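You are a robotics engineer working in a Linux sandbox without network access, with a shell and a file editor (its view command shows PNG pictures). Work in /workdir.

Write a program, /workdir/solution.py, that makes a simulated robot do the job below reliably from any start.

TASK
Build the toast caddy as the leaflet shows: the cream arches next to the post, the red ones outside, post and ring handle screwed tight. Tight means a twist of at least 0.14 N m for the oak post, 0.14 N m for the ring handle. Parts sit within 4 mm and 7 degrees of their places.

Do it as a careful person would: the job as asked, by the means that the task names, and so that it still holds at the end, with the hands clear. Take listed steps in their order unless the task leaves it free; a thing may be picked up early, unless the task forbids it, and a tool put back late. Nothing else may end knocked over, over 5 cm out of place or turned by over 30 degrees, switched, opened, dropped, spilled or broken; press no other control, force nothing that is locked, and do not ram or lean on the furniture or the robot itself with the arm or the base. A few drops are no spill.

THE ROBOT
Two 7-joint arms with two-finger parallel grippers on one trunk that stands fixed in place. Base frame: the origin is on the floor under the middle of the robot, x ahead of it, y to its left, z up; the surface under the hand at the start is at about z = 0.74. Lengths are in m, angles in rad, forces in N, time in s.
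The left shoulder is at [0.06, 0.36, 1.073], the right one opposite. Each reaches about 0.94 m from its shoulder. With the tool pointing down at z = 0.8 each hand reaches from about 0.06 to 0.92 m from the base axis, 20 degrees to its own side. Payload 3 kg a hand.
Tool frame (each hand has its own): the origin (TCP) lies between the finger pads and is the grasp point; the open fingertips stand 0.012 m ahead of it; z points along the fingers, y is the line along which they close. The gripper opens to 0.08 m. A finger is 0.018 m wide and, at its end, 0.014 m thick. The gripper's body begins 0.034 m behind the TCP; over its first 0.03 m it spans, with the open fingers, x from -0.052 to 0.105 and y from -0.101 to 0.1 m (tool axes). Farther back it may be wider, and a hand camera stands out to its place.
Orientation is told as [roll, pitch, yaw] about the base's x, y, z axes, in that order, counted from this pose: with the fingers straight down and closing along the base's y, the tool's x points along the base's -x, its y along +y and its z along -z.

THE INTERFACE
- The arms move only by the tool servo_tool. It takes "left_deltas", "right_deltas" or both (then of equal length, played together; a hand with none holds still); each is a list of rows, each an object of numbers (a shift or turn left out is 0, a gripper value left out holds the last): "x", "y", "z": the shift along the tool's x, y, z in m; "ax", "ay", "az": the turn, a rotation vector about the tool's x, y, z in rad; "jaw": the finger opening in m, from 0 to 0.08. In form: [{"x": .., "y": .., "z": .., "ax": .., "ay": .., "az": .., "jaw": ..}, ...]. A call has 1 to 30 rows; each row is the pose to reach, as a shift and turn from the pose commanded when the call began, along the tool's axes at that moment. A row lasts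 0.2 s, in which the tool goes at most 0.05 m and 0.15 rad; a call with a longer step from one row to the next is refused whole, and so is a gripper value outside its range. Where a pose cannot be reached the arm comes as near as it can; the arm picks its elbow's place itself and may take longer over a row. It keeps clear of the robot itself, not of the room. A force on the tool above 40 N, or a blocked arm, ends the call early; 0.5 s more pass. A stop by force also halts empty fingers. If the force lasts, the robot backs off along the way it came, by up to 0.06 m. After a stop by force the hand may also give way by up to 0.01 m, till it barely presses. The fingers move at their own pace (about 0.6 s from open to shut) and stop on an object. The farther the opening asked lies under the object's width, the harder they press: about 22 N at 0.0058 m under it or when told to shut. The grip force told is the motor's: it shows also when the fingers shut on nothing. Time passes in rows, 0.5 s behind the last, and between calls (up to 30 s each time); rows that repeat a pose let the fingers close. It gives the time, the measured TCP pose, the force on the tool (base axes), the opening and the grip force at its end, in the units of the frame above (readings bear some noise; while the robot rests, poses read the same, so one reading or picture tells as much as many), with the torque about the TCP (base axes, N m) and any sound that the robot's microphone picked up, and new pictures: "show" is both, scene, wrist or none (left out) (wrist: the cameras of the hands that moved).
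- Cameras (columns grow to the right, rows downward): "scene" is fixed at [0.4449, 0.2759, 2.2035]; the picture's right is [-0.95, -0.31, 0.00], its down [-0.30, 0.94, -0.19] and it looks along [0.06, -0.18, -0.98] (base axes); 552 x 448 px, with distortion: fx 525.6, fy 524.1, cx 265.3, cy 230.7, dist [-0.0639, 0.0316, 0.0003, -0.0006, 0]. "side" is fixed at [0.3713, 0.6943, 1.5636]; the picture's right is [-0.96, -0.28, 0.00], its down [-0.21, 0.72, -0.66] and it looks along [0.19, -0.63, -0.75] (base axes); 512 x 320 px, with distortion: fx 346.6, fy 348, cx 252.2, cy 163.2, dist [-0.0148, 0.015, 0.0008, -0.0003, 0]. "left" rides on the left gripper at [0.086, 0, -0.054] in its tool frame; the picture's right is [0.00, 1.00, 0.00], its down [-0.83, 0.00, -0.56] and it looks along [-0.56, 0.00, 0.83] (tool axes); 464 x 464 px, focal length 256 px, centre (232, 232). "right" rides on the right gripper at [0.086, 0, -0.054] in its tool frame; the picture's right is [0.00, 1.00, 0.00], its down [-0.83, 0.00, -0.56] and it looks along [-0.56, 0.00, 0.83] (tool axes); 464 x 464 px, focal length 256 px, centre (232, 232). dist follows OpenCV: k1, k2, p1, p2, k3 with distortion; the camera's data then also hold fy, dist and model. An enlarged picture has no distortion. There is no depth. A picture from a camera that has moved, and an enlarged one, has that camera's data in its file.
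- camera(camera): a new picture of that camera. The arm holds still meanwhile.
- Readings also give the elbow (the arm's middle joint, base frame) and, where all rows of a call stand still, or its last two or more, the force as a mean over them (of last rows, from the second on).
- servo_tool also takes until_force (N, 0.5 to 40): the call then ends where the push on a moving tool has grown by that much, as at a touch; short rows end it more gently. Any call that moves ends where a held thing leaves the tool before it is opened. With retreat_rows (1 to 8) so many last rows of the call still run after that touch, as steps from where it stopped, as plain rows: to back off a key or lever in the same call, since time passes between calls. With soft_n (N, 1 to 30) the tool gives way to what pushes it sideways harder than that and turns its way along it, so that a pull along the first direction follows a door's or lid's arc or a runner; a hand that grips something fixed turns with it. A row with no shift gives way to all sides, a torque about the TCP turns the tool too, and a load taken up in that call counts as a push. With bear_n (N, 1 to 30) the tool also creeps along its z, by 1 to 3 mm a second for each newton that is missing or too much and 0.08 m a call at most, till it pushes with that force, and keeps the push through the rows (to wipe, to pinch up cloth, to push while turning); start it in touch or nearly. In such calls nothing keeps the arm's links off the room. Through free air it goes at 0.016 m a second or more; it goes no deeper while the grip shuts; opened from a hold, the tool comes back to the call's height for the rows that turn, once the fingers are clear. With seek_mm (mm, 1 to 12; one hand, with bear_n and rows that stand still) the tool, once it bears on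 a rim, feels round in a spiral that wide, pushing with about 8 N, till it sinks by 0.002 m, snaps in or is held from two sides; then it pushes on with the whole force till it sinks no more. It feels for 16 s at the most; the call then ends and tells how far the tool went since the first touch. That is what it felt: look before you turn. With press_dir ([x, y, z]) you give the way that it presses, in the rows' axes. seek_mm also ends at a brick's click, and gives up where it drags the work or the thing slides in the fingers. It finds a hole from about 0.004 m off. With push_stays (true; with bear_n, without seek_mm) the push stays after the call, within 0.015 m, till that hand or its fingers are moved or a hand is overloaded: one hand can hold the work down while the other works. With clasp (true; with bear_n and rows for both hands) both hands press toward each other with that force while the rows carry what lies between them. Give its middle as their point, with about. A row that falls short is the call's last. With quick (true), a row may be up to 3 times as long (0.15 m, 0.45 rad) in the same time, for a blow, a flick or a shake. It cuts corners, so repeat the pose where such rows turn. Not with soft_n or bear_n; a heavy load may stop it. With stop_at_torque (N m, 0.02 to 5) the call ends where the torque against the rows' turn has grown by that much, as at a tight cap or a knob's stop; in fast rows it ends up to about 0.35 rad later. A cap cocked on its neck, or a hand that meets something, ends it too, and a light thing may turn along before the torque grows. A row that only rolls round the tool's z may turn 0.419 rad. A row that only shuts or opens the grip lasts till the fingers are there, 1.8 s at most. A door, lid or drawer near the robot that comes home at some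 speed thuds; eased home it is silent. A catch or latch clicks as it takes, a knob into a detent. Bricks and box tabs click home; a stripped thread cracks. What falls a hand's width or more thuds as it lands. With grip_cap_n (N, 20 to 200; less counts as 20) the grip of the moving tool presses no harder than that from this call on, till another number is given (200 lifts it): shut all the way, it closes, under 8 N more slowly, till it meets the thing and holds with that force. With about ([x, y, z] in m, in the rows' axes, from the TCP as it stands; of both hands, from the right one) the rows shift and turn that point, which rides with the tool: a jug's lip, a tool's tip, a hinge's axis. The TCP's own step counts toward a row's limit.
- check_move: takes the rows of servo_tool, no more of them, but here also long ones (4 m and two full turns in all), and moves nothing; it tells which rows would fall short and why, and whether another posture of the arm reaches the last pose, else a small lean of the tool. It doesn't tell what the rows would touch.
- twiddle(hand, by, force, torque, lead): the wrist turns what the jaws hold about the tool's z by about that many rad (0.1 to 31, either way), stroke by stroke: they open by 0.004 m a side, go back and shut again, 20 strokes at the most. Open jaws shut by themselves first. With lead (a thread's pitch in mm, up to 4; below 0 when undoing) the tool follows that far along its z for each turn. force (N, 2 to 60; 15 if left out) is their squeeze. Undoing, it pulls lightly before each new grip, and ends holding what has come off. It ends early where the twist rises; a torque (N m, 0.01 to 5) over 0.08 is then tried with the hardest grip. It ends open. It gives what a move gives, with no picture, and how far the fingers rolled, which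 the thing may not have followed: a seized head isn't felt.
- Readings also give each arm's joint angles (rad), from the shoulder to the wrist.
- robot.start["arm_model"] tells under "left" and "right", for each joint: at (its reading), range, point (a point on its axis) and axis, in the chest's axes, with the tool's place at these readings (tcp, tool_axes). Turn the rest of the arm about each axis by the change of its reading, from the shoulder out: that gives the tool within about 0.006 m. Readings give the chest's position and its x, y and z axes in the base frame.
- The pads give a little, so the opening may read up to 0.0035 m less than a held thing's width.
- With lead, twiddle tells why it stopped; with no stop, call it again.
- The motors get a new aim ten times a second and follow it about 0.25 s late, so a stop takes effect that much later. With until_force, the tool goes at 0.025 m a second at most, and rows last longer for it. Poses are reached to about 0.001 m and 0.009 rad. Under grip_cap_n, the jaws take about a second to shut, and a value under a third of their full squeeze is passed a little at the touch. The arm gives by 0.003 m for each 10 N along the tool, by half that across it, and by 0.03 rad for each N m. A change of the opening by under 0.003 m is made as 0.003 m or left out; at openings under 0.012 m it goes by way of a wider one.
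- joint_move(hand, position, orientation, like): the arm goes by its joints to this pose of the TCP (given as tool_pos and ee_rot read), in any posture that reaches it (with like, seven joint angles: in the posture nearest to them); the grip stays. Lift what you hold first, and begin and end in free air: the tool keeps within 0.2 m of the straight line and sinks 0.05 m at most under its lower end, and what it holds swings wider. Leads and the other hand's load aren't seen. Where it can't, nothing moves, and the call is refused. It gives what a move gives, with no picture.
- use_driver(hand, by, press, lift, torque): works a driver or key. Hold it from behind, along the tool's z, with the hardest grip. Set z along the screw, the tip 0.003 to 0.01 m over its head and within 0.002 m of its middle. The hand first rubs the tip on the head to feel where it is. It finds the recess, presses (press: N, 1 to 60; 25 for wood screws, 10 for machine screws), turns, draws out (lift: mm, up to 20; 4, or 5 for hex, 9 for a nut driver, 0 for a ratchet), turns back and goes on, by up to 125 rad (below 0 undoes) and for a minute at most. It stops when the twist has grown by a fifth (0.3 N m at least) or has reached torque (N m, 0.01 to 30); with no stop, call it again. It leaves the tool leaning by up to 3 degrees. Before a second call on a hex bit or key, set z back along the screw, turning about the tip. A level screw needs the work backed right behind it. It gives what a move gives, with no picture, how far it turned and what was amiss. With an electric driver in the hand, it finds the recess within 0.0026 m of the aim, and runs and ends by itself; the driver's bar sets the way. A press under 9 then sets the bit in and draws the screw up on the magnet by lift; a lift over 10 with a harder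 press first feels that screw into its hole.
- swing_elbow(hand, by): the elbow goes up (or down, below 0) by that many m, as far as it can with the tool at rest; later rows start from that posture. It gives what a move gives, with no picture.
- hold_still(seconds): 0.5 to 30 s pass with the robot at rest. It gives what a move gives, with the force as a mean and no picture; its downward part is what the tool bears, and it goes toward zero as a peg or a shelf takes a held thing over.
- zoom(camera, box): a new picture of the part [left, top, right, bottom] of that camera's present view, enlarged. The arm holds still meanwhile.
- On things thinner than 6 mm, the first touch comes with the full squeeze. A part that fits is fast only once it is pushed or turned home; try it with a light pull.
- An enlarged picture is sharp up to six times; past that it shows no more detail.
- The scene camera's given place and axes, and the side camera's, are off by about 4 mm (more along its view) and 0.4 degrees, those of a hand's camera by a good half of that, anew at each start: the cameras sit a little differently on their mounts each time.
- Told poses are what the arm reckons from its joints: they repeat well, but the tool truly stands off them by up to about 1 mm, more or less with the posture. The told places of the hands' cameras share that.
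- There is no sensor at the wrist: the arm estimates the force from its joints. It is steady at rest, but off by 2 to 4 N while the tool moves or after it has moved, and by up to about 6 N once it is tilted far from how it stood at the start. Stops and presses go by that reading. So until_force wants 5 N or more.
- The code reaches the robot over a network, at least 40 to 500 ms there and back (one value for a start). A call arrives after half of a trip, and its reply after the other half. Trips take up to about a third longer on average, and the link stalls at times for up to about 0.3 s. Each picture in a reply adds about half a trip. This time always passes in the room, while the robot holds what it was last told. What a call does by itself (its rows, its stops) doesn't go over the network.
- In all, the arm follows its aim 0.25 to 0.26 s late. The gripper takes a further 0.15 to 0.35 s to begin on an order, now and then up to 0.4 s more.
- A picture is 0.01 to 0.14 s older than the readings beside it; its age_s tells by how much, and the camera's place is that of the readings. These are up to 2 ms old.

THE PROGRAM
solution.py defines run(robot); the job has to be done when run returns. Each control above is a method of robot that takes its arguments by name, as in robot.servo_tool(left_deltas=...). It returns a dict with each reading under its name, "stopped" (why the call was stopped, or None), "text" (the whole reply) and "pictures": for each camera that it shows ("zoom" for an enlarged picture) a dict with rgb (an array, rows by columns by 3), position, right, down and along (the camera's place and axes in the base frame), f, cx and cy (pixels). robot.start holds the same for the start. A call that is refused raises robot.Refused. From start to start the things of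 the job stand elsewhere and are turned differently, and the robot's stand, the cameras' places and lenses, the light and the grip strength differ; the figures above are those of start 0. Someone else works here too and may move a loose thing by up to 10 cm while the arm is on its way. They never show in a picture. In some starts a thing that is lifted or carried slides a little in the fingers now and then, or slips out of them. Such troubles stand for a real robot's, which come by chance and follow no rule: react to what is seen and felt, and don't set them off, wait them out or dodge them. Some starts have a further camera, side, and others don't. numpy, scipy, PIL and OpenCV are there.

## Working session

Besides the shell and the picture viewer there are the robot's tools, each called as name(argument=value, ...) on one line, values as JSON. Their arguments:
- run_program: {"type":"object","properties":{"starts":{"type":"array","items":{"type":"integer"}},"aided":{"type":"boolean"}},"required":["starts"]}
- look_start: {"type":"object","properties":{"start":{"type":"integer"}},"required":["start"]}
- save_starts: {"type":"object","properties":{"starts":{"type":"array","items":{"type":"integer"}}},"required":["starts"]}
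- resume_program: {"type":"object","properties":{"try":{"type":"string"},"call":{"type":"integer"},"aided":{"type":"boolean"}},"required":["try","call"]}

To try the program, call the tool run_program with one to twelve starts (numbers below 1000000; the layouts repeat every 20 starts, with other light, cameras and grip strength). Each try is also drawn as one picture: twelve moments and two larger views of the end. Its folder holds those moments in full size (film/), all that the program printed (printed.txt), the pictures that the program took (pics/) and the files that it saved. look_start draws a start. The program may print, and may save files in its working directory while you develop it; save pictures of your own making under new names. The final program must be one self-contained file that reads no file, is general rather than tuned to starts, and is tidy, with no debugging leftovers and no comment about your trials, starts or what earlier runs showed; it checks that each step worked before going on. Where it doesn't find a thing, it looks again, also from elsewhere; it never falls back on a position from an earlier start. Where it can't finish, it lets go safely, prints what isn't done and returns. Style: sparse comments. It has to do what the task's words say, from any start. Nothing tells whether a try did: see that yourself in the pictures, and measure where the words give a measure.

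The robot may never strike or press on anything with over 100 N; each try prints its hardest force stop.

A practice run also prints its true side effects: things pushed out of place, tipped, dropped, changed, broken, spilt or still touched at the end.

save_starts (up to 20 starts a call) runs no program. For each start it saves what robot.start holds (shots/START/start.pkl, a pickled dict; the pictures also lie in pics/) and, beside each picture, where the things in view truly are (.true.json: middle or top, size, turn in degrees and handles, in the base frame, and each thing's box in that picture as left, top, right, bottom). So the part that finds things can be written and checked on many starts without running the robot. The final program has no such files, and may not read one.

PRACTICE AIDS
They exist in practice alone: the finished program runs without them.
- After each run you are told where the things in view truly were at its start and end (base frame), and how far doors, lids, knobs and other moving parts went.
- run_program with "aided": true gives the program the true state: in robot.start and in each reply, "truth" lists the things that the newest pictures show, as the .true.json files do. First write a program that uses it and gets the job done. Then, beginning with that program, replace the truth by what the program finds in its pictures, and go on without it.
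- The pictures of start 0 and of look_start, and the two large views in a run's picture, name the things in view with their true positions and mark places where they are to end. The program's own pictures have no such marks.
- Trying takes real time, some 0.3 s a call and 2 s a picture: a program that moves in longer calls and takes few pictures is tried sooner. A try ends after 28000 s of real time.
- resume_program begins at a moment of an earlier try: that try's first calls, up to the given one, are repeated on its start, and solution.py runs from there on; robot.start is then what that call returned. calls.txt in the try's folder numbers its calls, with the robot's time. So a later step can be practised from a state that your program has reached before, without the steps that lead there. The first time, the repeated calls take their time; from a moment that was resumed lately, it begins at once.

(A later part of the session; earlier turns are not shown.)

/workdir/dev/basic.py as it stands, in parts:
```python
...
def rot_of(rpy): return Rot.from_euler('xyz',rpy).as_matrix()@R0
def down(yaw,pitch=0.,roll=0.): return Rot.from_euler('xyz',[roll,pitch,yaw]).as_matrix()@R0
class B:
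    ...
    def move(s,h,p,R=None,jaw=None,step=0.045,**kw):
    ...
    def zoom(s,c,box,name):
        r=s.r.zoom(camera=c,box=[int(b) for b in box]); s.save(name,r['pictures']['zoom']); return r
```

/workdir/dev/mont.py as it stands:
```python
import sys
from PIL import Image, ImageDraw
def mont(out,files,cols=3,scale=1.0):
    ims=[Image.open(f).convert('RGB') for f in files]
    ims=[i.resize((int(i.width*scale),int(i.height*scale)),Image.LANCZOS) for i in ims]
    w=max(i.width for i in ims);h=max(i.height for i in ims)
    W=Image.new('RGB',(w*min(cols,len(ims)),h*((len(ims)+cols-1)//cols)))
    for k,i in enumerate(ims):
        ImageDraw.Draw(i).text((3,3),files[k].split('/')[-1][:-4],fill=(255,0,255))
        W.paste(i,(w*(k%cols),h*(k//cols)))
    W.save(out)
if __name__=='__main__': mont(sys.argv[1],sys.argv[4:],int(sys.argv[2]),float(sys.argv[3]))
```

View /workdir/dev/m.png

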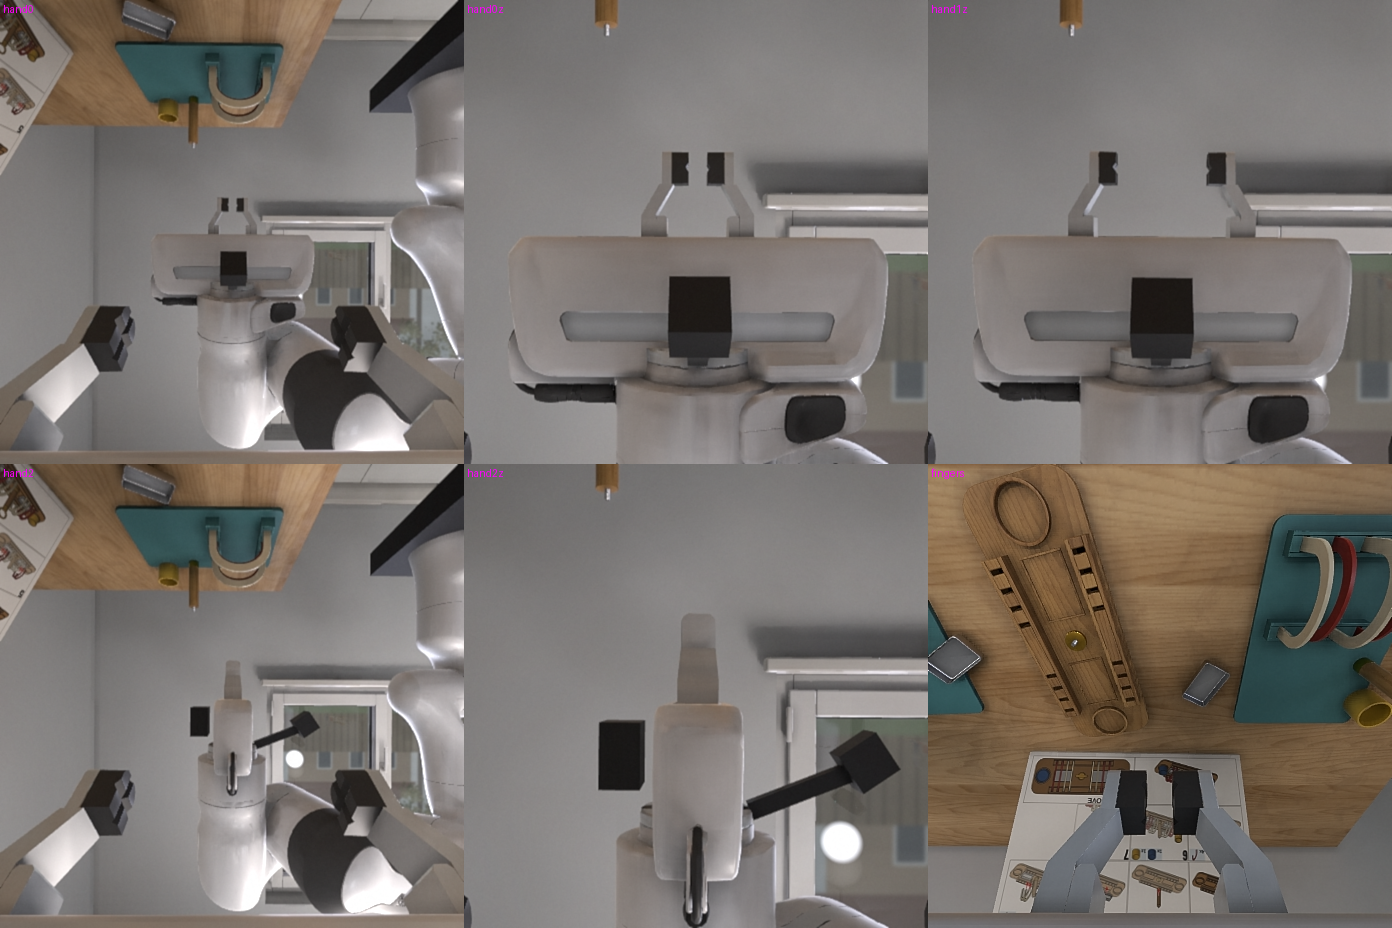

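View /workdir/dev/m2.png

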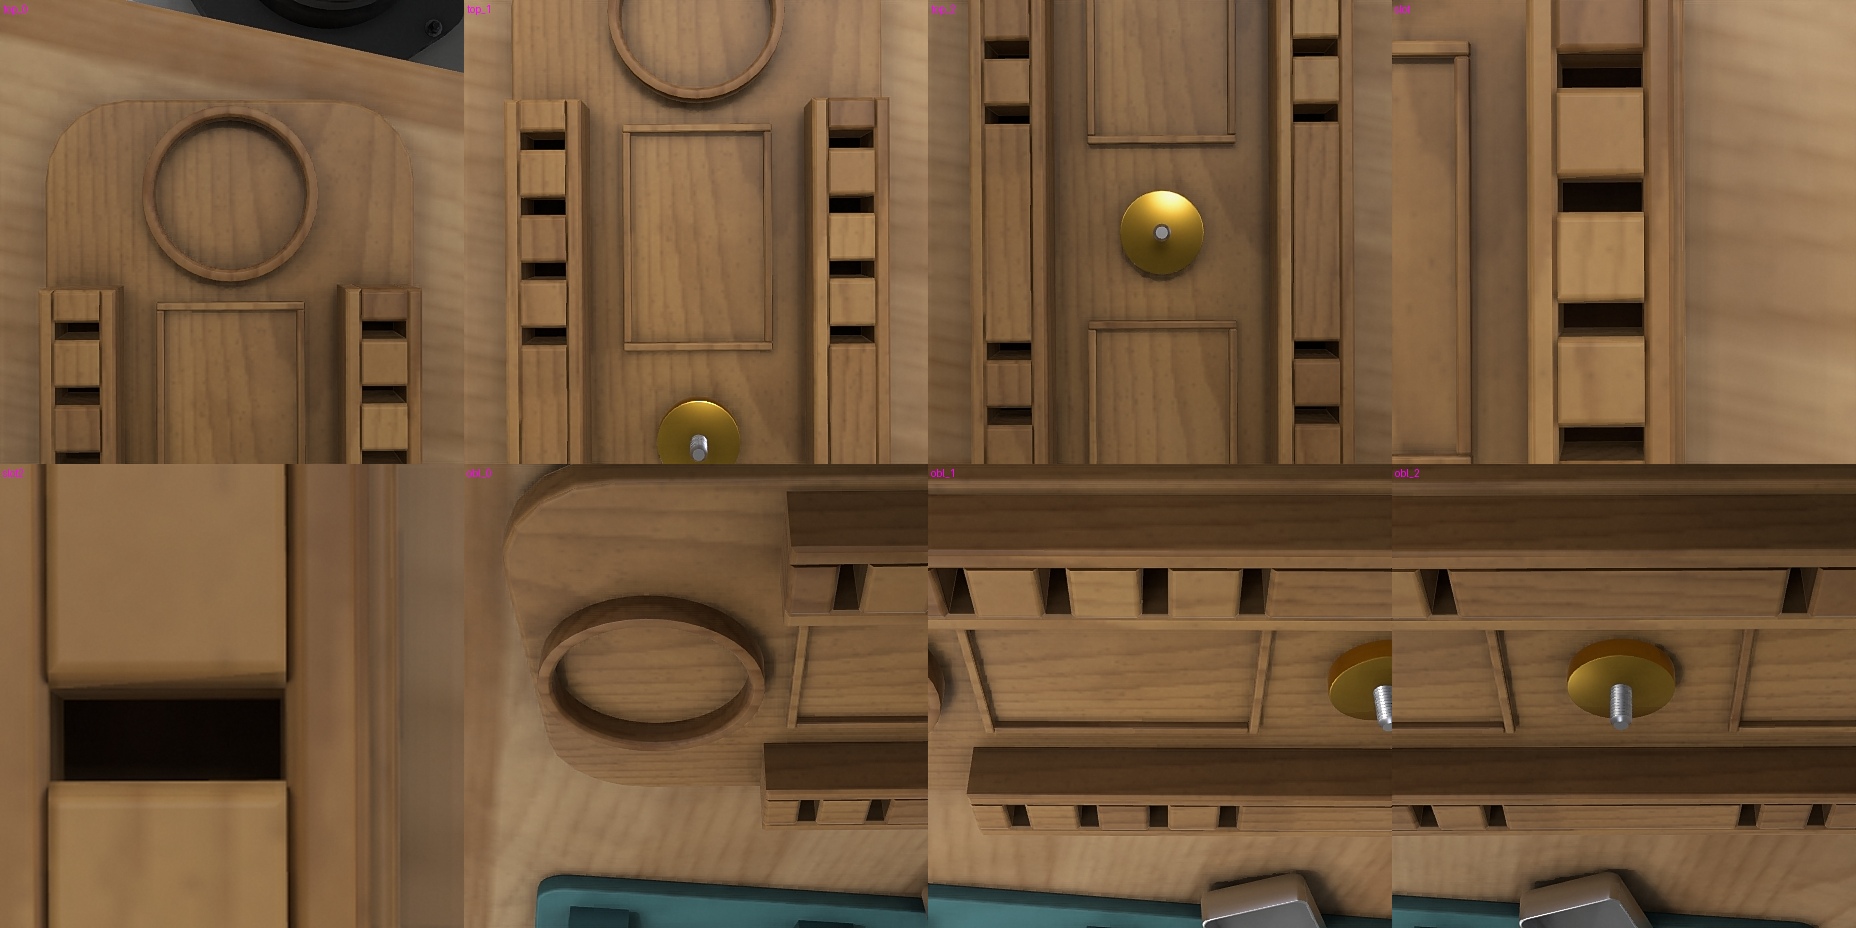

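```bash
cd /workdir; cat > dev/calib.py <<'E'
import pickle,glob,numpy as np,cv2,sys
from scipy.optimize import least_squares
from scipy.spatial.transform import Rotation as Rot
def load(f): return pickle.load(open(f,'rb'))
def cam(p,c=np.zeros(6)):
    R=np.c_[p['right'],p['down'],p['along']]
    u,_,vt=np.linalg.svd(R); R=u@vt
    return p['position']+R@c[:3],R@Rot.from_rotvec(c[3:6]).as_matrix()
def proj(p,X,c=np.zeros(6)):
    o,R=cam(p,c); v=(np.atleast_2d(X)-o)@R
    f=p['f']*(1+(c[6] if len(c)>6 else 0))
    return v[:,:2]/v[:,2:]*f+[p['cx'],p['cy']]
def back(p,uv,z,c=np.zeros(6)):
    o,R=cam(p,c); f=p['f']*(1+(c[6] if len(c)>6 else 0)); d=np.c_[(np.atleast_2d(uv)-[p['cx'],p['cy']])/f,np.ones(len(np.atleast_2d(uv)))]@R.T
    return o+d*((z-o[2])/d[:,2])[:,None]
def ortho(p,c0,yaw,z,w,h,res,c=np.zeros(6)):
    a=np.array([np.cos(yaw),np.sin(yaw),0]); b=np.array([-a[1],a[0],0])
    U,V=np.meshgrid((np.arange(int(w/res))+.5)*res-w/2,h/2-(np.arange(int(h/res))+.5)*res)
    X=np.array([c0[0],c0[1],z])+U.reshape(-1,1)*a+V.reshape(-1,1)*b
    uv=(proj(p,X,c)-0.5).reshape(U.shape+(2,)).astype(np.float32)
    return cv2.remap(p['rgb'],uv[...,0],uv[...,1],cv2.INTER_CUBIC)
E
python3 - <<'E'
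import sys; sys.path.insert(0,'dev')
from calib import *
from basic import rot_of
for s in range(6):
    d=load(f'shots/{s}/start.pkl')
    for h in('left','right'):
        p=d['pictures'][h]; R=rot_of(d[h+'_ee_rot'])
        print(s,h,(R.T@(p['position']-d[h+'_tool_pos'])).round(4),(R.T@p['along']).round(4),(R.T@p['right']).round(4),p['f'],p['cx'],p['cy'])
for f in sorted(glob.glob('runs/003*/cal*.pkl')):
    p=load(f); d=p['state']; h='left' if 'left' in f else 'right'; R=rot_of(d[h+'_ee_rot'])
    print(f[-14:],(R.T@(p['position']-d[h+'_tool_pos'])).round(4),(R.T@p['along']).round(4),(R.T@p['right']).round(4),p['f'],p['cx'],p['cy'],d[h+'_tool_pos'],d[h+'_ee_rot'])
E
python3 dev/mont.py dev/m.png 5 0.7 runs/003*/cal*.png
```

```text
0 left [ 0.0851 -0.0005 -0.0546] [-5.621e-01 -4.000e-04  8.271e-01] [-3.e-04  1.e+00  3.e-04] 256.1 232.0 232.0
0 right [ 0.0845  0.     -0.0545] [-5.622e-01  1.000e-04  8.269e-01] [ 1.e-04  1.e+00 -1.e-04] 256.1 232.0 232.0
1 left [ 0.0849  0.0005 -0.0548] [-5.619e-01  4.000e-04  8.271e-01] [-6.e-04  1.e+00 -9.e-04] 256.1 232.0 232.0
1 right [ 0.085   0.0007 -0.0545] [-0.562  -0.0011  0.8272] [-0.002  1.    -0.   ] 256.1 232.0 232.0
2 left [ 0.086   0.0007 -0.0549] [-0.5619 -0.0017  0.8272] [-2.9e-03  1.0e+00  2.0e-04] 256.1 232.0 232.0
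2 right [ 0.0863  0.0007 -0.0545] [-0.5618 -0.001   0.8272] [-1.5e-03  1.0e+00  2.0e-04] 256.1 232.0 232.0
3 left [ 0.0864 -0.0011 -0.0547] [-5.614e-01 -5.000e-04  8.276e-01] [0.e+00 1.e+00 6.e-04] 256.1 232.0 232.0
3 right [ 0.0857 -0.0009 -0.0546] [-5.618e-01 -7.000e-04  8.272e-01] [1.e-04 1.e+00 9.e-04] 256.1 232.0 232.0
4 left [ 0.0863  0.0004 -0.0549] [-5.608e-01 -2.000e-04  8.279e-01] [0.e+00 1.e+00 2.e-04] 256.1 232.0 232.0
4 right [ 0.0867  0.0004 -0.0547] [-5.618e-01 -7.000e-04  8.273e-01] [-2.e-04  1.e+00  8.e-04] 256.1 232.0 232.0
5 left [ 0.0866 -0.0003 -0.0549] [-0.562  -0.0021  0.8271] [-2.5e-03  1.0e+00  9.0e-04] 256.1 232.0 232.0
5 right [ 0.0859 -0.0014 -0.055 ] [-0.5612 -0.0021  0.8277] [-0.0016  1.      0.0015] 256.1 232.0 232.0
cal_left_0.pkl [ 0.0848 -0.0006 -0.0548] [-0.5608  0.0012  0.828 ] [-7.0e-04  1.0e+00 -1.9e-03] 450.1 232.0 302.3 [0.6461, -0.0142, 0.9972] [0.0, 0.597, 0.213]
cal_left_1.pkl [ 0.0852 -0.0006 -0.0554] [-5.614e-01 -4.000e-04  8.276e-01] [-1.000e-03  9.999e-01 -2.000e-04] 450.1 232.0 302.3 [0.644, -0.0148, 0.9954] [0.0, 0.597, 0.149]
cal_left_2.pkl [ 0.085   0.0002 -0.0545] [-0.5624 -0.0015  0.8269] [-1.4e-03  1.0e+00  8.0e-04] 450.1 232.0 302.3 [0.5888, 0.059, 0.9539] [0.002, -0.002, -1.366]
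cal_left_3.pkl [ 0.0859  0.0009 -0.0545] [-5.620e-01  6.000e-04  8.271e-01] [ 9.e-04  1.e+00 -0.e+00] 450.1 232.0 302.3 [0.6371, 0.0064, 0.9671] [-0.005, 0.202, -2.396]
cal_left_4.pkl [ 0.0848 -0.0002 -0.0548] [-5.615e-01 -4.000e-04  8.275e-01] [-0.0022  1.0001 -0.0011] 450.1 232.0 302.3 [0.5255, -0.0397, 0.9546] [-0.002, -0.002, 0.218]
cal_left_5.pkl [ 0.0861 -0.0004 -0.0544] [-0.5627 -0.0011  0.8266] [-1.4e-03  1.0e+00  3.0e-04] 450.1 232.0 302.3 [0.5996, -0.0641, 0.9655] [0.005, 0.201, 1.408]
cal_left_6.pkl [ 0.0847 -0.0007 -0.055 ] [-0.5627 -0.      0.8267] [6.e-04 1.e+00 4.e-04] 450.1 232.0 302.3 [0.5859, -0.0125, 0.97] [-0.004, 0.298, -0.396]
l_right_10.pkl [ 0.0862 -0.0006 -0.0544] [-0.5627  0.0015  0.8266] [ 6.000e-04  9.999e-01 -1.400e-03] 450.1 232.0 302.3 [0.6462, -0.0354, 0.966] [0.0, 0.202, 2.808]
l_right_11.pkl [ 0.0846  0.     -0.0544] [-5.616e-01 -7.000e-04  8.273e-01] [7.0e-04 1.0e+00 1.3e-03] 450.1 232.0 302.3 [0.5251, -0.0391, 0.9541] [-0.003, -0.004, 0.209]
l_right_12.pkl [ 0.0847  0.0007 -0.055 ] [-5.620e-01  3.000e-04  8.271e-01] [1.1e-03 1.0e+00 5.0e-04] 450.1 232.0 302.3 [0.5824, 0.0142, 0.9667] [-0.007, 0.201, -0.997]
l_right_13.pkl [ 0.0852 -0.0003 -0.0547] [-0.5632 -0.0014  0.8264] [-0.0023  1.     -0.    ] 450.1 232.0 302.3 [0.5919, -0.0384, 0.9696] [0.003, 0.299, 0.819]
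al_right_7.pkl [ 0.0851 -0.0003 -0.0553] [-5.619e-01  2.000e-04  8.273e-01] [-8.e-04  1.e+00 -7.e-04] 450.1 232.0 302.3 [0.6394, -0.0231, 0.999] [-0.005, 0.581, 0.207]
al_right_8.pkl [ 0.085  -0.0006 -0.0554] [-5.628e-01 -6.000e-04  8.267e-01] [-1.4e-03  1.0e+00 -2.0e-04] 450.1 232.0 302.3 [0.6316, -0.0187, 0.9946] [0.0, 0.581, 0.401]
al_right_9.pkl [ 0.0855 -0.0003 -0.0546] [-0.5603 -0.001   0.8283] [3.0e-04 1.0e+00 1.4e-03] 450.1 232.0 302.3 [0.6238, -0.1037, 0.9547] [0.0, 0.0, 1.784]
```

View /workdir/dev/m.png

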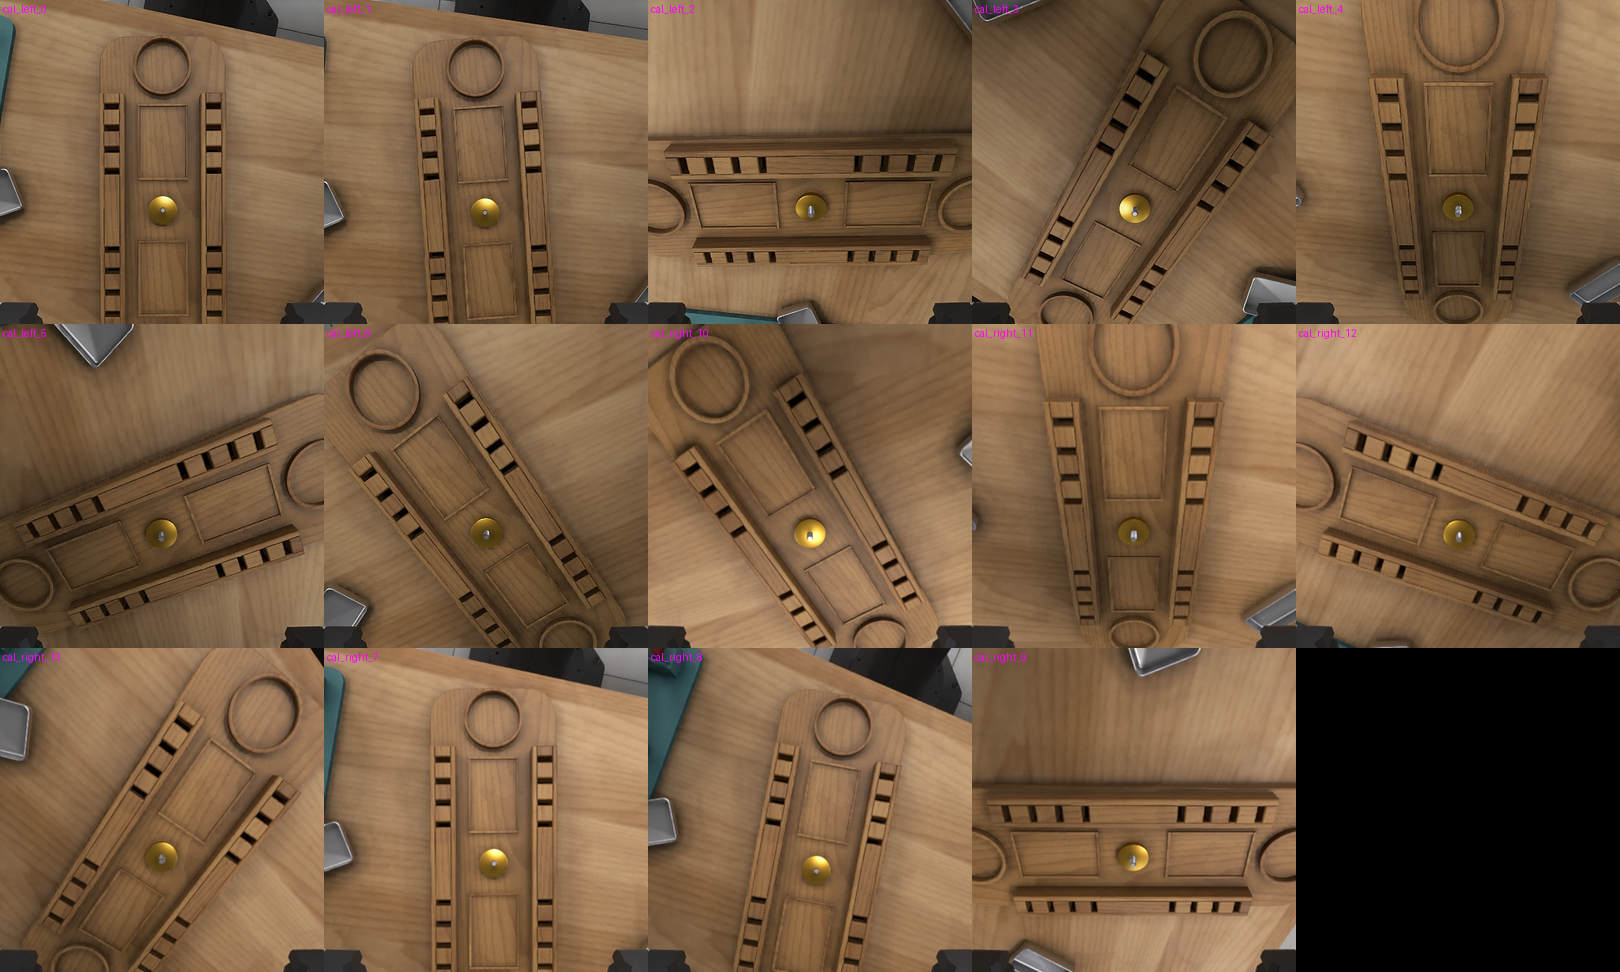

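```bash
cd /workdir; cat > dev/ba.py <<'E'
import sys; sys.path.insert(0,'/workdir/dev')
from calib import *
from basic import rot_of
from scipy.sparse import lil_matrix
def tracks(ps,c0,z,w,h):
    # dense patch matching between ortho pictures on plane z
    res=0.0004
    os_=[cv2.cvtColor(ortho(p,c0,0,z,w,h,res),cv2.COLOR_RGB2GRAY) for p in ps]
    sift=cv2.SIFT_create(contrastThreshold=0.005)
    kd=[sift.detectAndCompute(o,cv2.erode((o>0).astype(np.uint8),np.ones((15,15)))) for o in os_]
    M=[]
    for i in range(len(ps)):
        for j in range(i):
            a=np.array([k.pt for k in kd[i][0]]); b=np.array([k.pt for k in kd[j][0]])
            for m,n in cv2.BFMatcher().knnMatch(kd[i][1],kd[j][1],k=2):
                if m.distance<0.7*n.distance and np.linalg.norm(a[m.queryIdx]-b[m.trainIdx])*res<0.03:
                    X=[np.array([c0[0]+(q[0]+.25)*res-w/2,c0[1]+h/2-(q[1]+.25)*res,z]) for q in (a[m.queryIdx],b[m.trainIdx])]
                    M.append((i,j,*proj(ps[i],X[0])[0],*proj(ps[j],X[1])[0]))
    return np.array(M)
def rays(p,uv,c):
    o,R=cam(p,c); f=p['f']*(1+(c[6] if len(c)>6 else 0))
    d=np.c_[(uv-[p['cx'],p['cy']])/f,np.ones(len(uv))]@R.T
    return o,d/np.linalg.norm(d,axis=1)[:,None]
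def epi(ps,M,cs):
    out=np.zeros(len(M))
    for i,j in {(int(a),int(b)) for a,b in M[:,:2]}:
        k=(M[:,0]==i)&(M[:,1]==j)
        o1,d1=rays(ps[i],M[k,2:4],cs[i]); o2,d2=rays(ps[j],M[k,4:6],cs[j])
        n=np.cross(d1,d2); out[k]=n@(o2-o1)/np.maximum(np.linalg.norm(n,axis=1),0.05)
    return out
if __name__=='__main__':
  for h in ('left','right'):
    fs=sorted(glob.glob(f'runs/003*/cal_{h}*.pkl'))+(sorted(glob.glob('runs/003*/top*.pkl'))+sorted(glob.glob('runs/003*/obl*.pkl')) if h=='left' else [])
    ps=[load(f) for f in fs]
    M=tracks(ps,[.606,-.022],.755,.44,.36); print(h,len(M))
    for mode in('told','tool'):
        qs=[dict(p) for p in ps]
        if mode=='tool':
            for q in qs:
                R=np.c_[q['right'],q['down'],q['along']]@np.array([[0,1,0],[-.827,0,-.562],[-.562,0,.827]])
                q['position']=np.array(q['state'][h+'_tool_pos'])+R@[.0856,0,-.0547]
        r=least_squares(lambda c:np.r_[epi(qs,M,[c]*len(qs))/3e-4,c/[.003,.003,.003,.005,.005,.005,.01]],np.zeros(7),loss='cauchy',x_scale=1e-3)
        print(mode,(r.x*1e3).round(2),'med',np.median(abs(epi(qs,M,[r.x]*len(qs))))*1e3,'was',np.median(abs(epi(qs,M,[np.zeros(6)]*len(qs))))*1e3)
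E
time python3 dev/ba.py
```

```text
left 14542
told [ 0.2  -1.32 -0.21 -5.06 -1.49  1.59  2.24] med 0.16090436904467212 was 0.24943531584828604
tool [ 0.6  -1.46 -0.33 -6.29 -2.72  2.02  1.57] med 0.21387726260169784 was 0.3748315563115016
right 4582
told [-1.1  -0.18  2.75  0.63  5.22 -1.64  4.08] med 0.20121722738709352 was 0.5463811330463114
tool [ 0.33  0.5   6.91  2.37  0.65  9.03 -1.38] med 0.24124558876498556 was 0.5995733924339268
real	0m36.813s
user	0m58.421s
sys	0m1.107s
```

```bash
cd /workdir; cat > dev/geo1.py <<'E'
import sys; sys.path.insert(0,'/workdir/dev')
from ba import *
c=np.array([0.2,-1.32,-0.21,-5.06,-1.49,1.59,2.24])*1e-3
h='left'
fs=sorted(glob.glob(f'runs/003*/cal_{h}*.pkl'))+sorted(glob.glob('runs/003*/top*.pkl'))+sorted(glob.glob('runs/003*/obl*.pkl'))
ps=[load(f) for f in fs]
M=tracks(ps,[.606,-.022],.755,.44,.36)
X=[]
for m in M:
    o1,d1=rays(ps[int(m[0])],m[None,2:4],c);o2,d2=rays(ps[int(m[1])],m[None,4:6],c)
    d1=d1[0];d2=d2[0]
    if d1@d2>0.94: continue
    t=np.linalg.lstsq(np.c_[d1,-d2],o2-o1,rcond=None)[0]
    if np.linalg.norm(o1+t[0]*d1-o2-t[1]*d2)<4e-4: X.append(o1+t[0]*d1)
X=np.array(X)
hh,e=np.histogram(X[:,2],np.arange(.7345,.78,.001))
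for a,b in zip(e,hh): print(round(a+.0005,4),b,end='; ')
def grid(im,w,h,res,u0=0,v0=0):
    im=im.copy()
    for u in np.arange(np.ceil((u0-w/2)*100),(u0+w/2)*100):
        x=int(round((u/100-u0+w/2)/res)); cv2.line(im,(x,0),(x,12),(0,255,255),1); cv2.putText(im,str(int(u*10)),(x-10,24),0,.35,(0,255,255),1)
        for v in np.arange(np.ceil((v0-h/2)*100),(v0+h/2)*100):
            y=int(round((h/2-(v/100-v0))/res)); cv2.circle(im,(x,y),1,(0,255,255),-1)
            if x<0.01/res: cv2.putText(im,str(int(v*10)),(2,y+4),0,.35,(0,255,255),1)
    return im
yw=np.radians(12.2); ax=np.array([np.cos(yw),np.sin(yw)]); c0=np.array([.606,-.022])
out=[]
for f,off,z in(('top_0',-.13,.758),('top_1',-.07,.77),('top_1',-.07,.754),('top_2',0,.77)):
    p=load(glob.glob(f'runs/003*/{f}.pkl')[0])
    out.append(grid(ortho(p,c0+ax*off,yw,z,.15,.15,.0002,c),.15,.15,.0002,off))
cv2.imwrite('dev/m.png',np.vstack([np.hstack(out[:2]),np.hstack(out[2:])])[...,::-1])
E
python3 dev/geo1.py
```

```text
0.735 1; 0.736 1; 0.737 10; 0.738 33; 0.739 272; 0.74 628; 0.741 107; 0.742 20; 0.743 5; 0.744 1; 0.745 0; 0.746 1; 0.747 0; 0.748 1; 0.749 4; 0.75 10; 0.751 451; 0.752 2829; 0.753 228; 0.754 17; 0.755 10; 0.756 3; 0.757 1; 0.758 5; 0.759 1; 0.76 1; 0.761 0; 0.762 0; 0.763 2; 0.764 0; 0.765 1; 0.766 2; 0.767 3; 0.768 17; 0.769 297; 0.77 1674; 0.771 113; 0.772 2; 0.773 0; 0.774 0; 0.775 0; 0.776 1; 0.777 1; 0.778 0; 0.779 1; 
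```

View /workdir/dev/m.png

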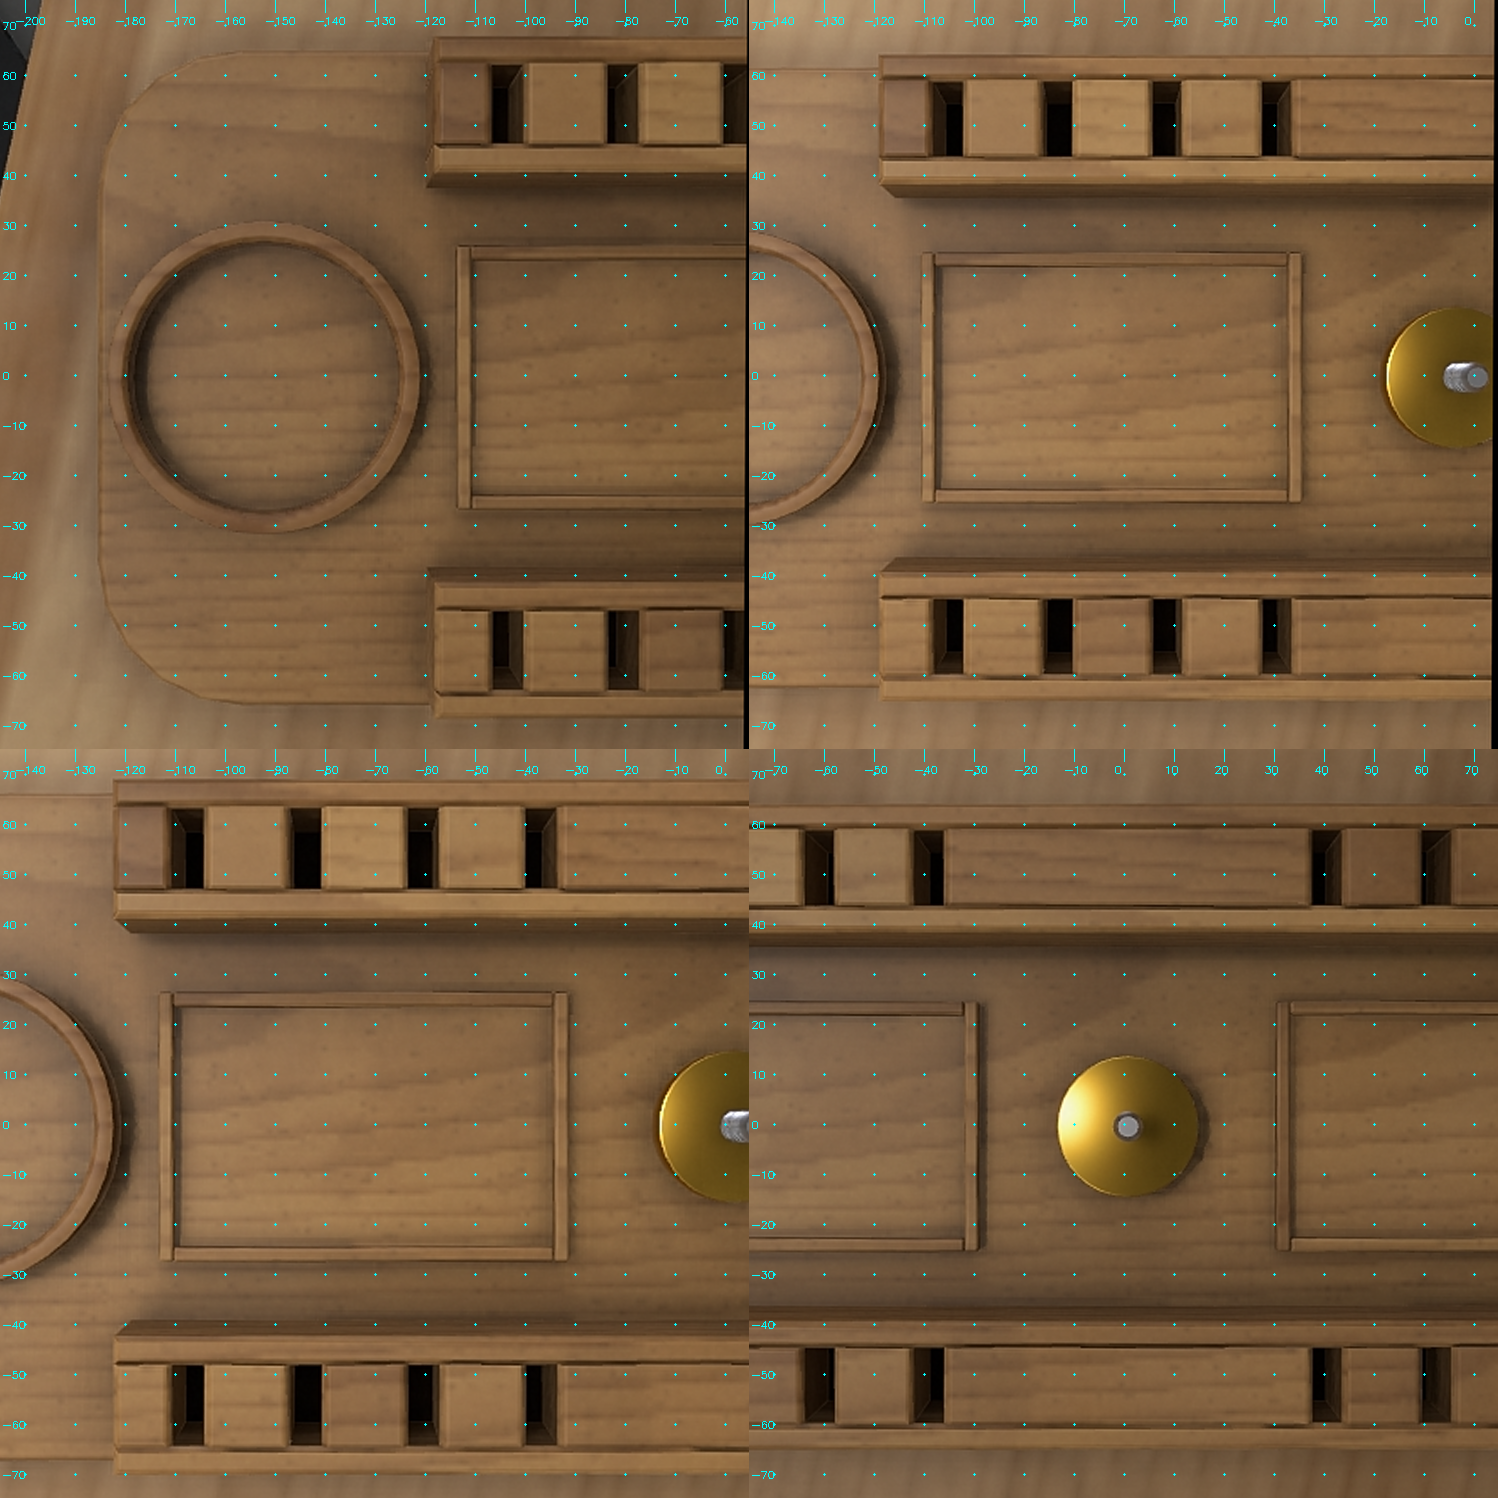

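```bash
cd /workdir
cat dev/basic.py > solution.py; cat >> solution.py <<'E'
CAM=np.array([0.086,0,-0.054]); AL=np.array([-0.562,0,0.827])
def lookpose(t,dist,yaw,pitch):
    R=down(yaw,pitch); c=np.array(t)-R@AL*dist
    return c-R@CAM,R
def st(b,h,tag=''):
    l=b.last; print(tag,l['clock'],l[h+'_tool_pos'],l[h+'_ee_rot'],'F',l[h+'_force'],'T',l[h+'_ft_torque'],'w',l[h+'_gripper_width'],l[h+'_grasp_force'],l['stopped'],[k for k in l if k not in b.r.start])
def rel(b,h,rows,tag='',**kw):
    b.last=b.r.servo_tool(**{h+'_deltas':rows},**kw); st(b,h,tag)
def run(robot):
    b=B(robot)
    p,R=lookpose([.537,.0,.95],.25,np.pi/2,-0.974)
    b.move('right',p,R)
    b.move('left',[0.537,0.264,0.9],down(0),jaw=0.022); st(b,'left')
    for d in ({'y':.0003},{'y':.0003},{'y':.0003},{'y':-.0003},{'y':-.0003},{'y':-.0003},{'az':.003},{'az':.003},{'az':.003},{'az':-.003},{'az':-.003},{'az':-.003},{'ax':.003},{'ax':.003},{'ax':-.003},{'ax':-.003},{'x':.0005},{'x':-.0005}):
        rel(b,'left',[d],str(d))
    b.last=robot.hold_still(seconds=2); st(b,'left','hold')
    b.cam('left','pre')
    b.move('left',[0.537,0.264,0.843],down(0)); st(b,'left')
    rel(b,'left',[{'jaw':0}],'shut'); print(b.last['text'])
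    b.move('left',[0.537,0.264,0.87],down(0),step=.005); st(b,'left')
    b.move('left',[0.537,0.264,1.0],down(0)); st(b,'left')
    b.move('left',[0.537,0.0,1.0],down(0)); st(b,'left')
    b.cam('left','archown')
    b.zoom('right',[152,152,312,312],'arch'); b.zoom('right',[150,170,210,230],'archfoot')
    b.move('left',[0.537,0.0,1.0],down(np.pi/2-.0)); st(b,'left')
    b.zoom('right',[132,132,332,332],'archside')
    b.move('left',[0.537,0.264,0.95],down(0)); st(b,'left')
    b.move('left',[0.537,0.264,0.87],down(0)); st(b,'left')
    b.move('left',[0.537,0.264,0.84],down(0),until_force=6,step=.004); st(b,'left'); print(b.last['text'])
    rel(b,'left',[{'jaw':0.02}],'open')
    b.move('left',[0.537,0.264,0.95],down(0))
    b.move('left',[0.537,0.369,0.93],down(0)); b.move('left',[0.537,0.369,0.822],down(0)); st(b,'left')
    rel(b,'left',[{'jaw':0}],'shut')
    b.move('left',[0.537,0.369,1.0],down(0)); b.move('left',[0.537,0.0,1.0],down(0))
    b.zoom('right',[152,152,312,312],'low')
    b.move('left',[0.537,0.369,1.0],down(0));b.move('left',[0.537,0.369,0.85],down(0))
    b.move('left',[0.537,0.369,0.82],down(0),until_force=6,step=.004); st(b,'left')
    rel(b,'left',[{'jaw':0.02}],'open')
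    b.move('left',[0.537,0.369,0.95],down(0))
    b.move('left',[0.647,0.412,0.95],down(0),jaw=.05); b.move('left',[0.647,0.412,0.85],down(0)); st(b,'left')
    rel(b,'left',[{'jaw':0}],'shut')
    b.move('left',[0.647,0.412,1.0],down(0)); b.move('left',[0.537,0.0,1.0],down(0)); st(b,'left')
    b.cam('left','postown'); b.zoom('right',[152,152,312,312],'post')
    b.move('left',[0.537,0.05,1.0],down(0,0,-.8)); st(b,'left')
    b.zoom('right',[172,172,292,292],'postunder')
E
```

```text
(no output)
```

run_program(starts=[0], aided=true)

```text
start 0: the program ran to its end; ended at 74 s after 57 calls; force stops 0; side effects: tc post is still touched; picture: runs/004_start0/film.png
truly, at the start (base frame, m): toast caddy base middle [0.606, -0.022, 0.755], turned 12.0 degrees; tall arch middle [0.537, 0.334, 0.795], turned -90.0 degrees; tall arch middle [0.537, 0.264, 0.795], turned -90.0 degrees; low arch middle [0.537, 0.369, 0.785], turned -90.0 degrees; low arch middle [0.537, 0.299, 0.785], turned -90.0 degrees; tall arch middle [0.517, -0.287, 0.795], turned -88.0 degrees; tall arch middle [0.518, -0.322, 0.795], turned -88.0 degrees; low arch middle [0.516, -0.252, 0.785], turned -88.0 degrees; low arch middle [0.52, -0.357, 0.785], turned -88.0 degrees; crumb tray middle [0.683, 0.172, 0.747], turned -29.0 degrees; butter pot middle [0.716, 0.437, 0.768], turned -101.0 degrees; crumb tray middle [0.635, -0.213, 0.755], turned 123.0 degrees; jam pot middle [0.71, -0.362, 0.768], turned -88.0 degrees; oak post middle [0.647, 0.412, 0.81], turned -90.0 degrees; ring handle middle [0.664, -0.439, 0.752], turned 178.0 degrees; teal drying board middle [0.594, -0.322, 0.753], turned -88.0 degrees
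truly, at the end (base frame, m): toast caddy base middle [0.606, -0.022, 0.755], turned 12.0 degrees; tall arch middle [0.537, 0.332, 0.796], turned -90.0 degrees; tall arch middle [0.537, 0.264, 0.795], turned -90.0 degrees; low arch middle [0.537, 0.368, 0.785], turned -90.0 degrees; low arch middle [0.537, 0.299, 0.785], turned -90.0 degrees; tall arch middle [0.517, -0.287, 0.795], turned -88.0 degrees; tall arch middle [0.518, -0.322, 0.795], turned -88.0 degrees; low arch middle [0.516, -0.252, 0.785], turned -88.0 degrees; low arch middle [0.52, -0.357, 0.785], turned -88.0 degrees; crumb tray middle [0.683, 0.172, 0.747], turned -29.0 degrees; butter pot middle [0.716, 0.437, 0.768], turned -101.0 degrees; crumb tray middle [0.635, -0.213, 0.755], turned 123.0 degrees; jam pot middle [0.71, -0.362, 0.768], turned -88.0 degrees; oak post middle [0.537, 0.021, 0.972], turned -90.0 degrees; ring handle middle [0.664, -0.439, 0.752], turned 178.0 degrees; teal drying board middle [0.594, -0.322, 0.753], turned -88.0 degrees
ue: [-0.08, -0.21, -0.19]
right_gripper_width: 0.0801
right_grasp_force: 0.1
right_joint angles: [0.38, 0.045, -0.229, 2.367, 1.253, 1.051, -2.279]
right_elbow: [0.155, -0.3419, 1.385]
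left joints allow a turn about the tool's z of: [3.84, -2.618]
chest position: [-0.0, 0.0003, 1.0731]
chest axes: [[1.0, 0.0, 0.0], [0.0, 1.0, 0.0], [0.0, 0.0, 1.0]]
stopped in row 8 (left hand): the force on the tool changed by as much as was asked; the commanded pose now lies on the row's line, as far along as the tool got
open 40.3 [0.5378, 0.2637, 0.843] [0.003, -0.003, -0.004] F [0.6, -1.4, 1.4] T [-0.04, 0.03, 0.08] w 0.0198 0.0 None ['left_mean force', 'right_mean force', "left joints allow a turn about the tool's z of"]
 44.2 [0.5363, 0.3691, 0.8215] [-0.004, 0.0, 0.002] F [0.3, -1.4, -0.9] T [0.0, 0.13, -0.05] w 0.0198 0.0 None ["left joints allow a turn about the tool's z of"]
shut 45.6 [0.5366, 0.3693, 0.8216] [0.005, 0.003, 0.002] F [-0.1, -0.1, -1.0] T [-0.24, 0.06, 0.05] w 0.0048 21.7 None ['left_mean force', 'right_mean force', "left joints allow a turn about the tool's z of"]
stopped stopped in row 8 (left hand): the force on the tool changed by as much as was asked; the commanded pose now lies on the row's line, as far along as the tool got
 58.1 [0.5369, 0.3687, 0.8214] [0.0, 0.005, 0.0] F [0.7, -0.3, 0.4] T [-0.12, 0.09, 0.08] w 0.0048 22.4 stopped in row 8 (left hand): the force on the tool changed by as much as was asked; the commanded pose now lies on the row's line, as far along as the tool got ["left joints allow a turn about the tool's z of", 'stopped in row 8 (left hand)']
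open 59.2 [0.5369, 0.3687, 0.8214] [0.0, 0.005, 0.0] F [0.6, -0.3, 0.7] T [-0.12, 0.1, 0.08] w 0.0198 0.1 None ['left_mean force', 'right_mean force', "left joints allow a turn about the tool's z of"]
 63.7 [0.6472, 0.4123, 0.8493] [0.0, 0.0, 0.0] F [0.5, 0.3, -0.8] T [-0.25, -0.02, 0.1] w 0.0498 0.1 None ["left joints allow a turn about the tool's z of"]
shut 65.8 [0.6472, 0.4114, 0.8496] [0.002, 0.002, 0.005] F [-1.2, 0.3, 0.6] T [-0.23, -0.06, 0.05] w 0.0246 22.3 None ['left_mean force', 'right_mean force', "left joints allow a turn about the tool's z of"]
 70.6 [0.5382, 0.0009, 1.0025] [-0.008, 0.002, 0.0] F [1.2, -1.5, -1.2] T [0.03, 0.07, -0.06] w 0.0246 22.0 None ["left joints allow a turn about the tool's z of"]
 73.4 [0.5364, 0.0494, 0.9996] [-0.796, 0.0, 0.002] F [0.5, 0.0, -1.1] T [-0.02, -0.19, 0.0] w 0.0246 22.0 None ["left joints allow a turn about the tool's z of"]
```

```bash
cd /workdir/runs/004*; python3 ../../dev/mont.py /workdir/dev/m.png 3 1 pre.png archown.png arch.png archfoot.png archside.png low.png postown.png post.png postunder.png
```

```text
(no output)
```

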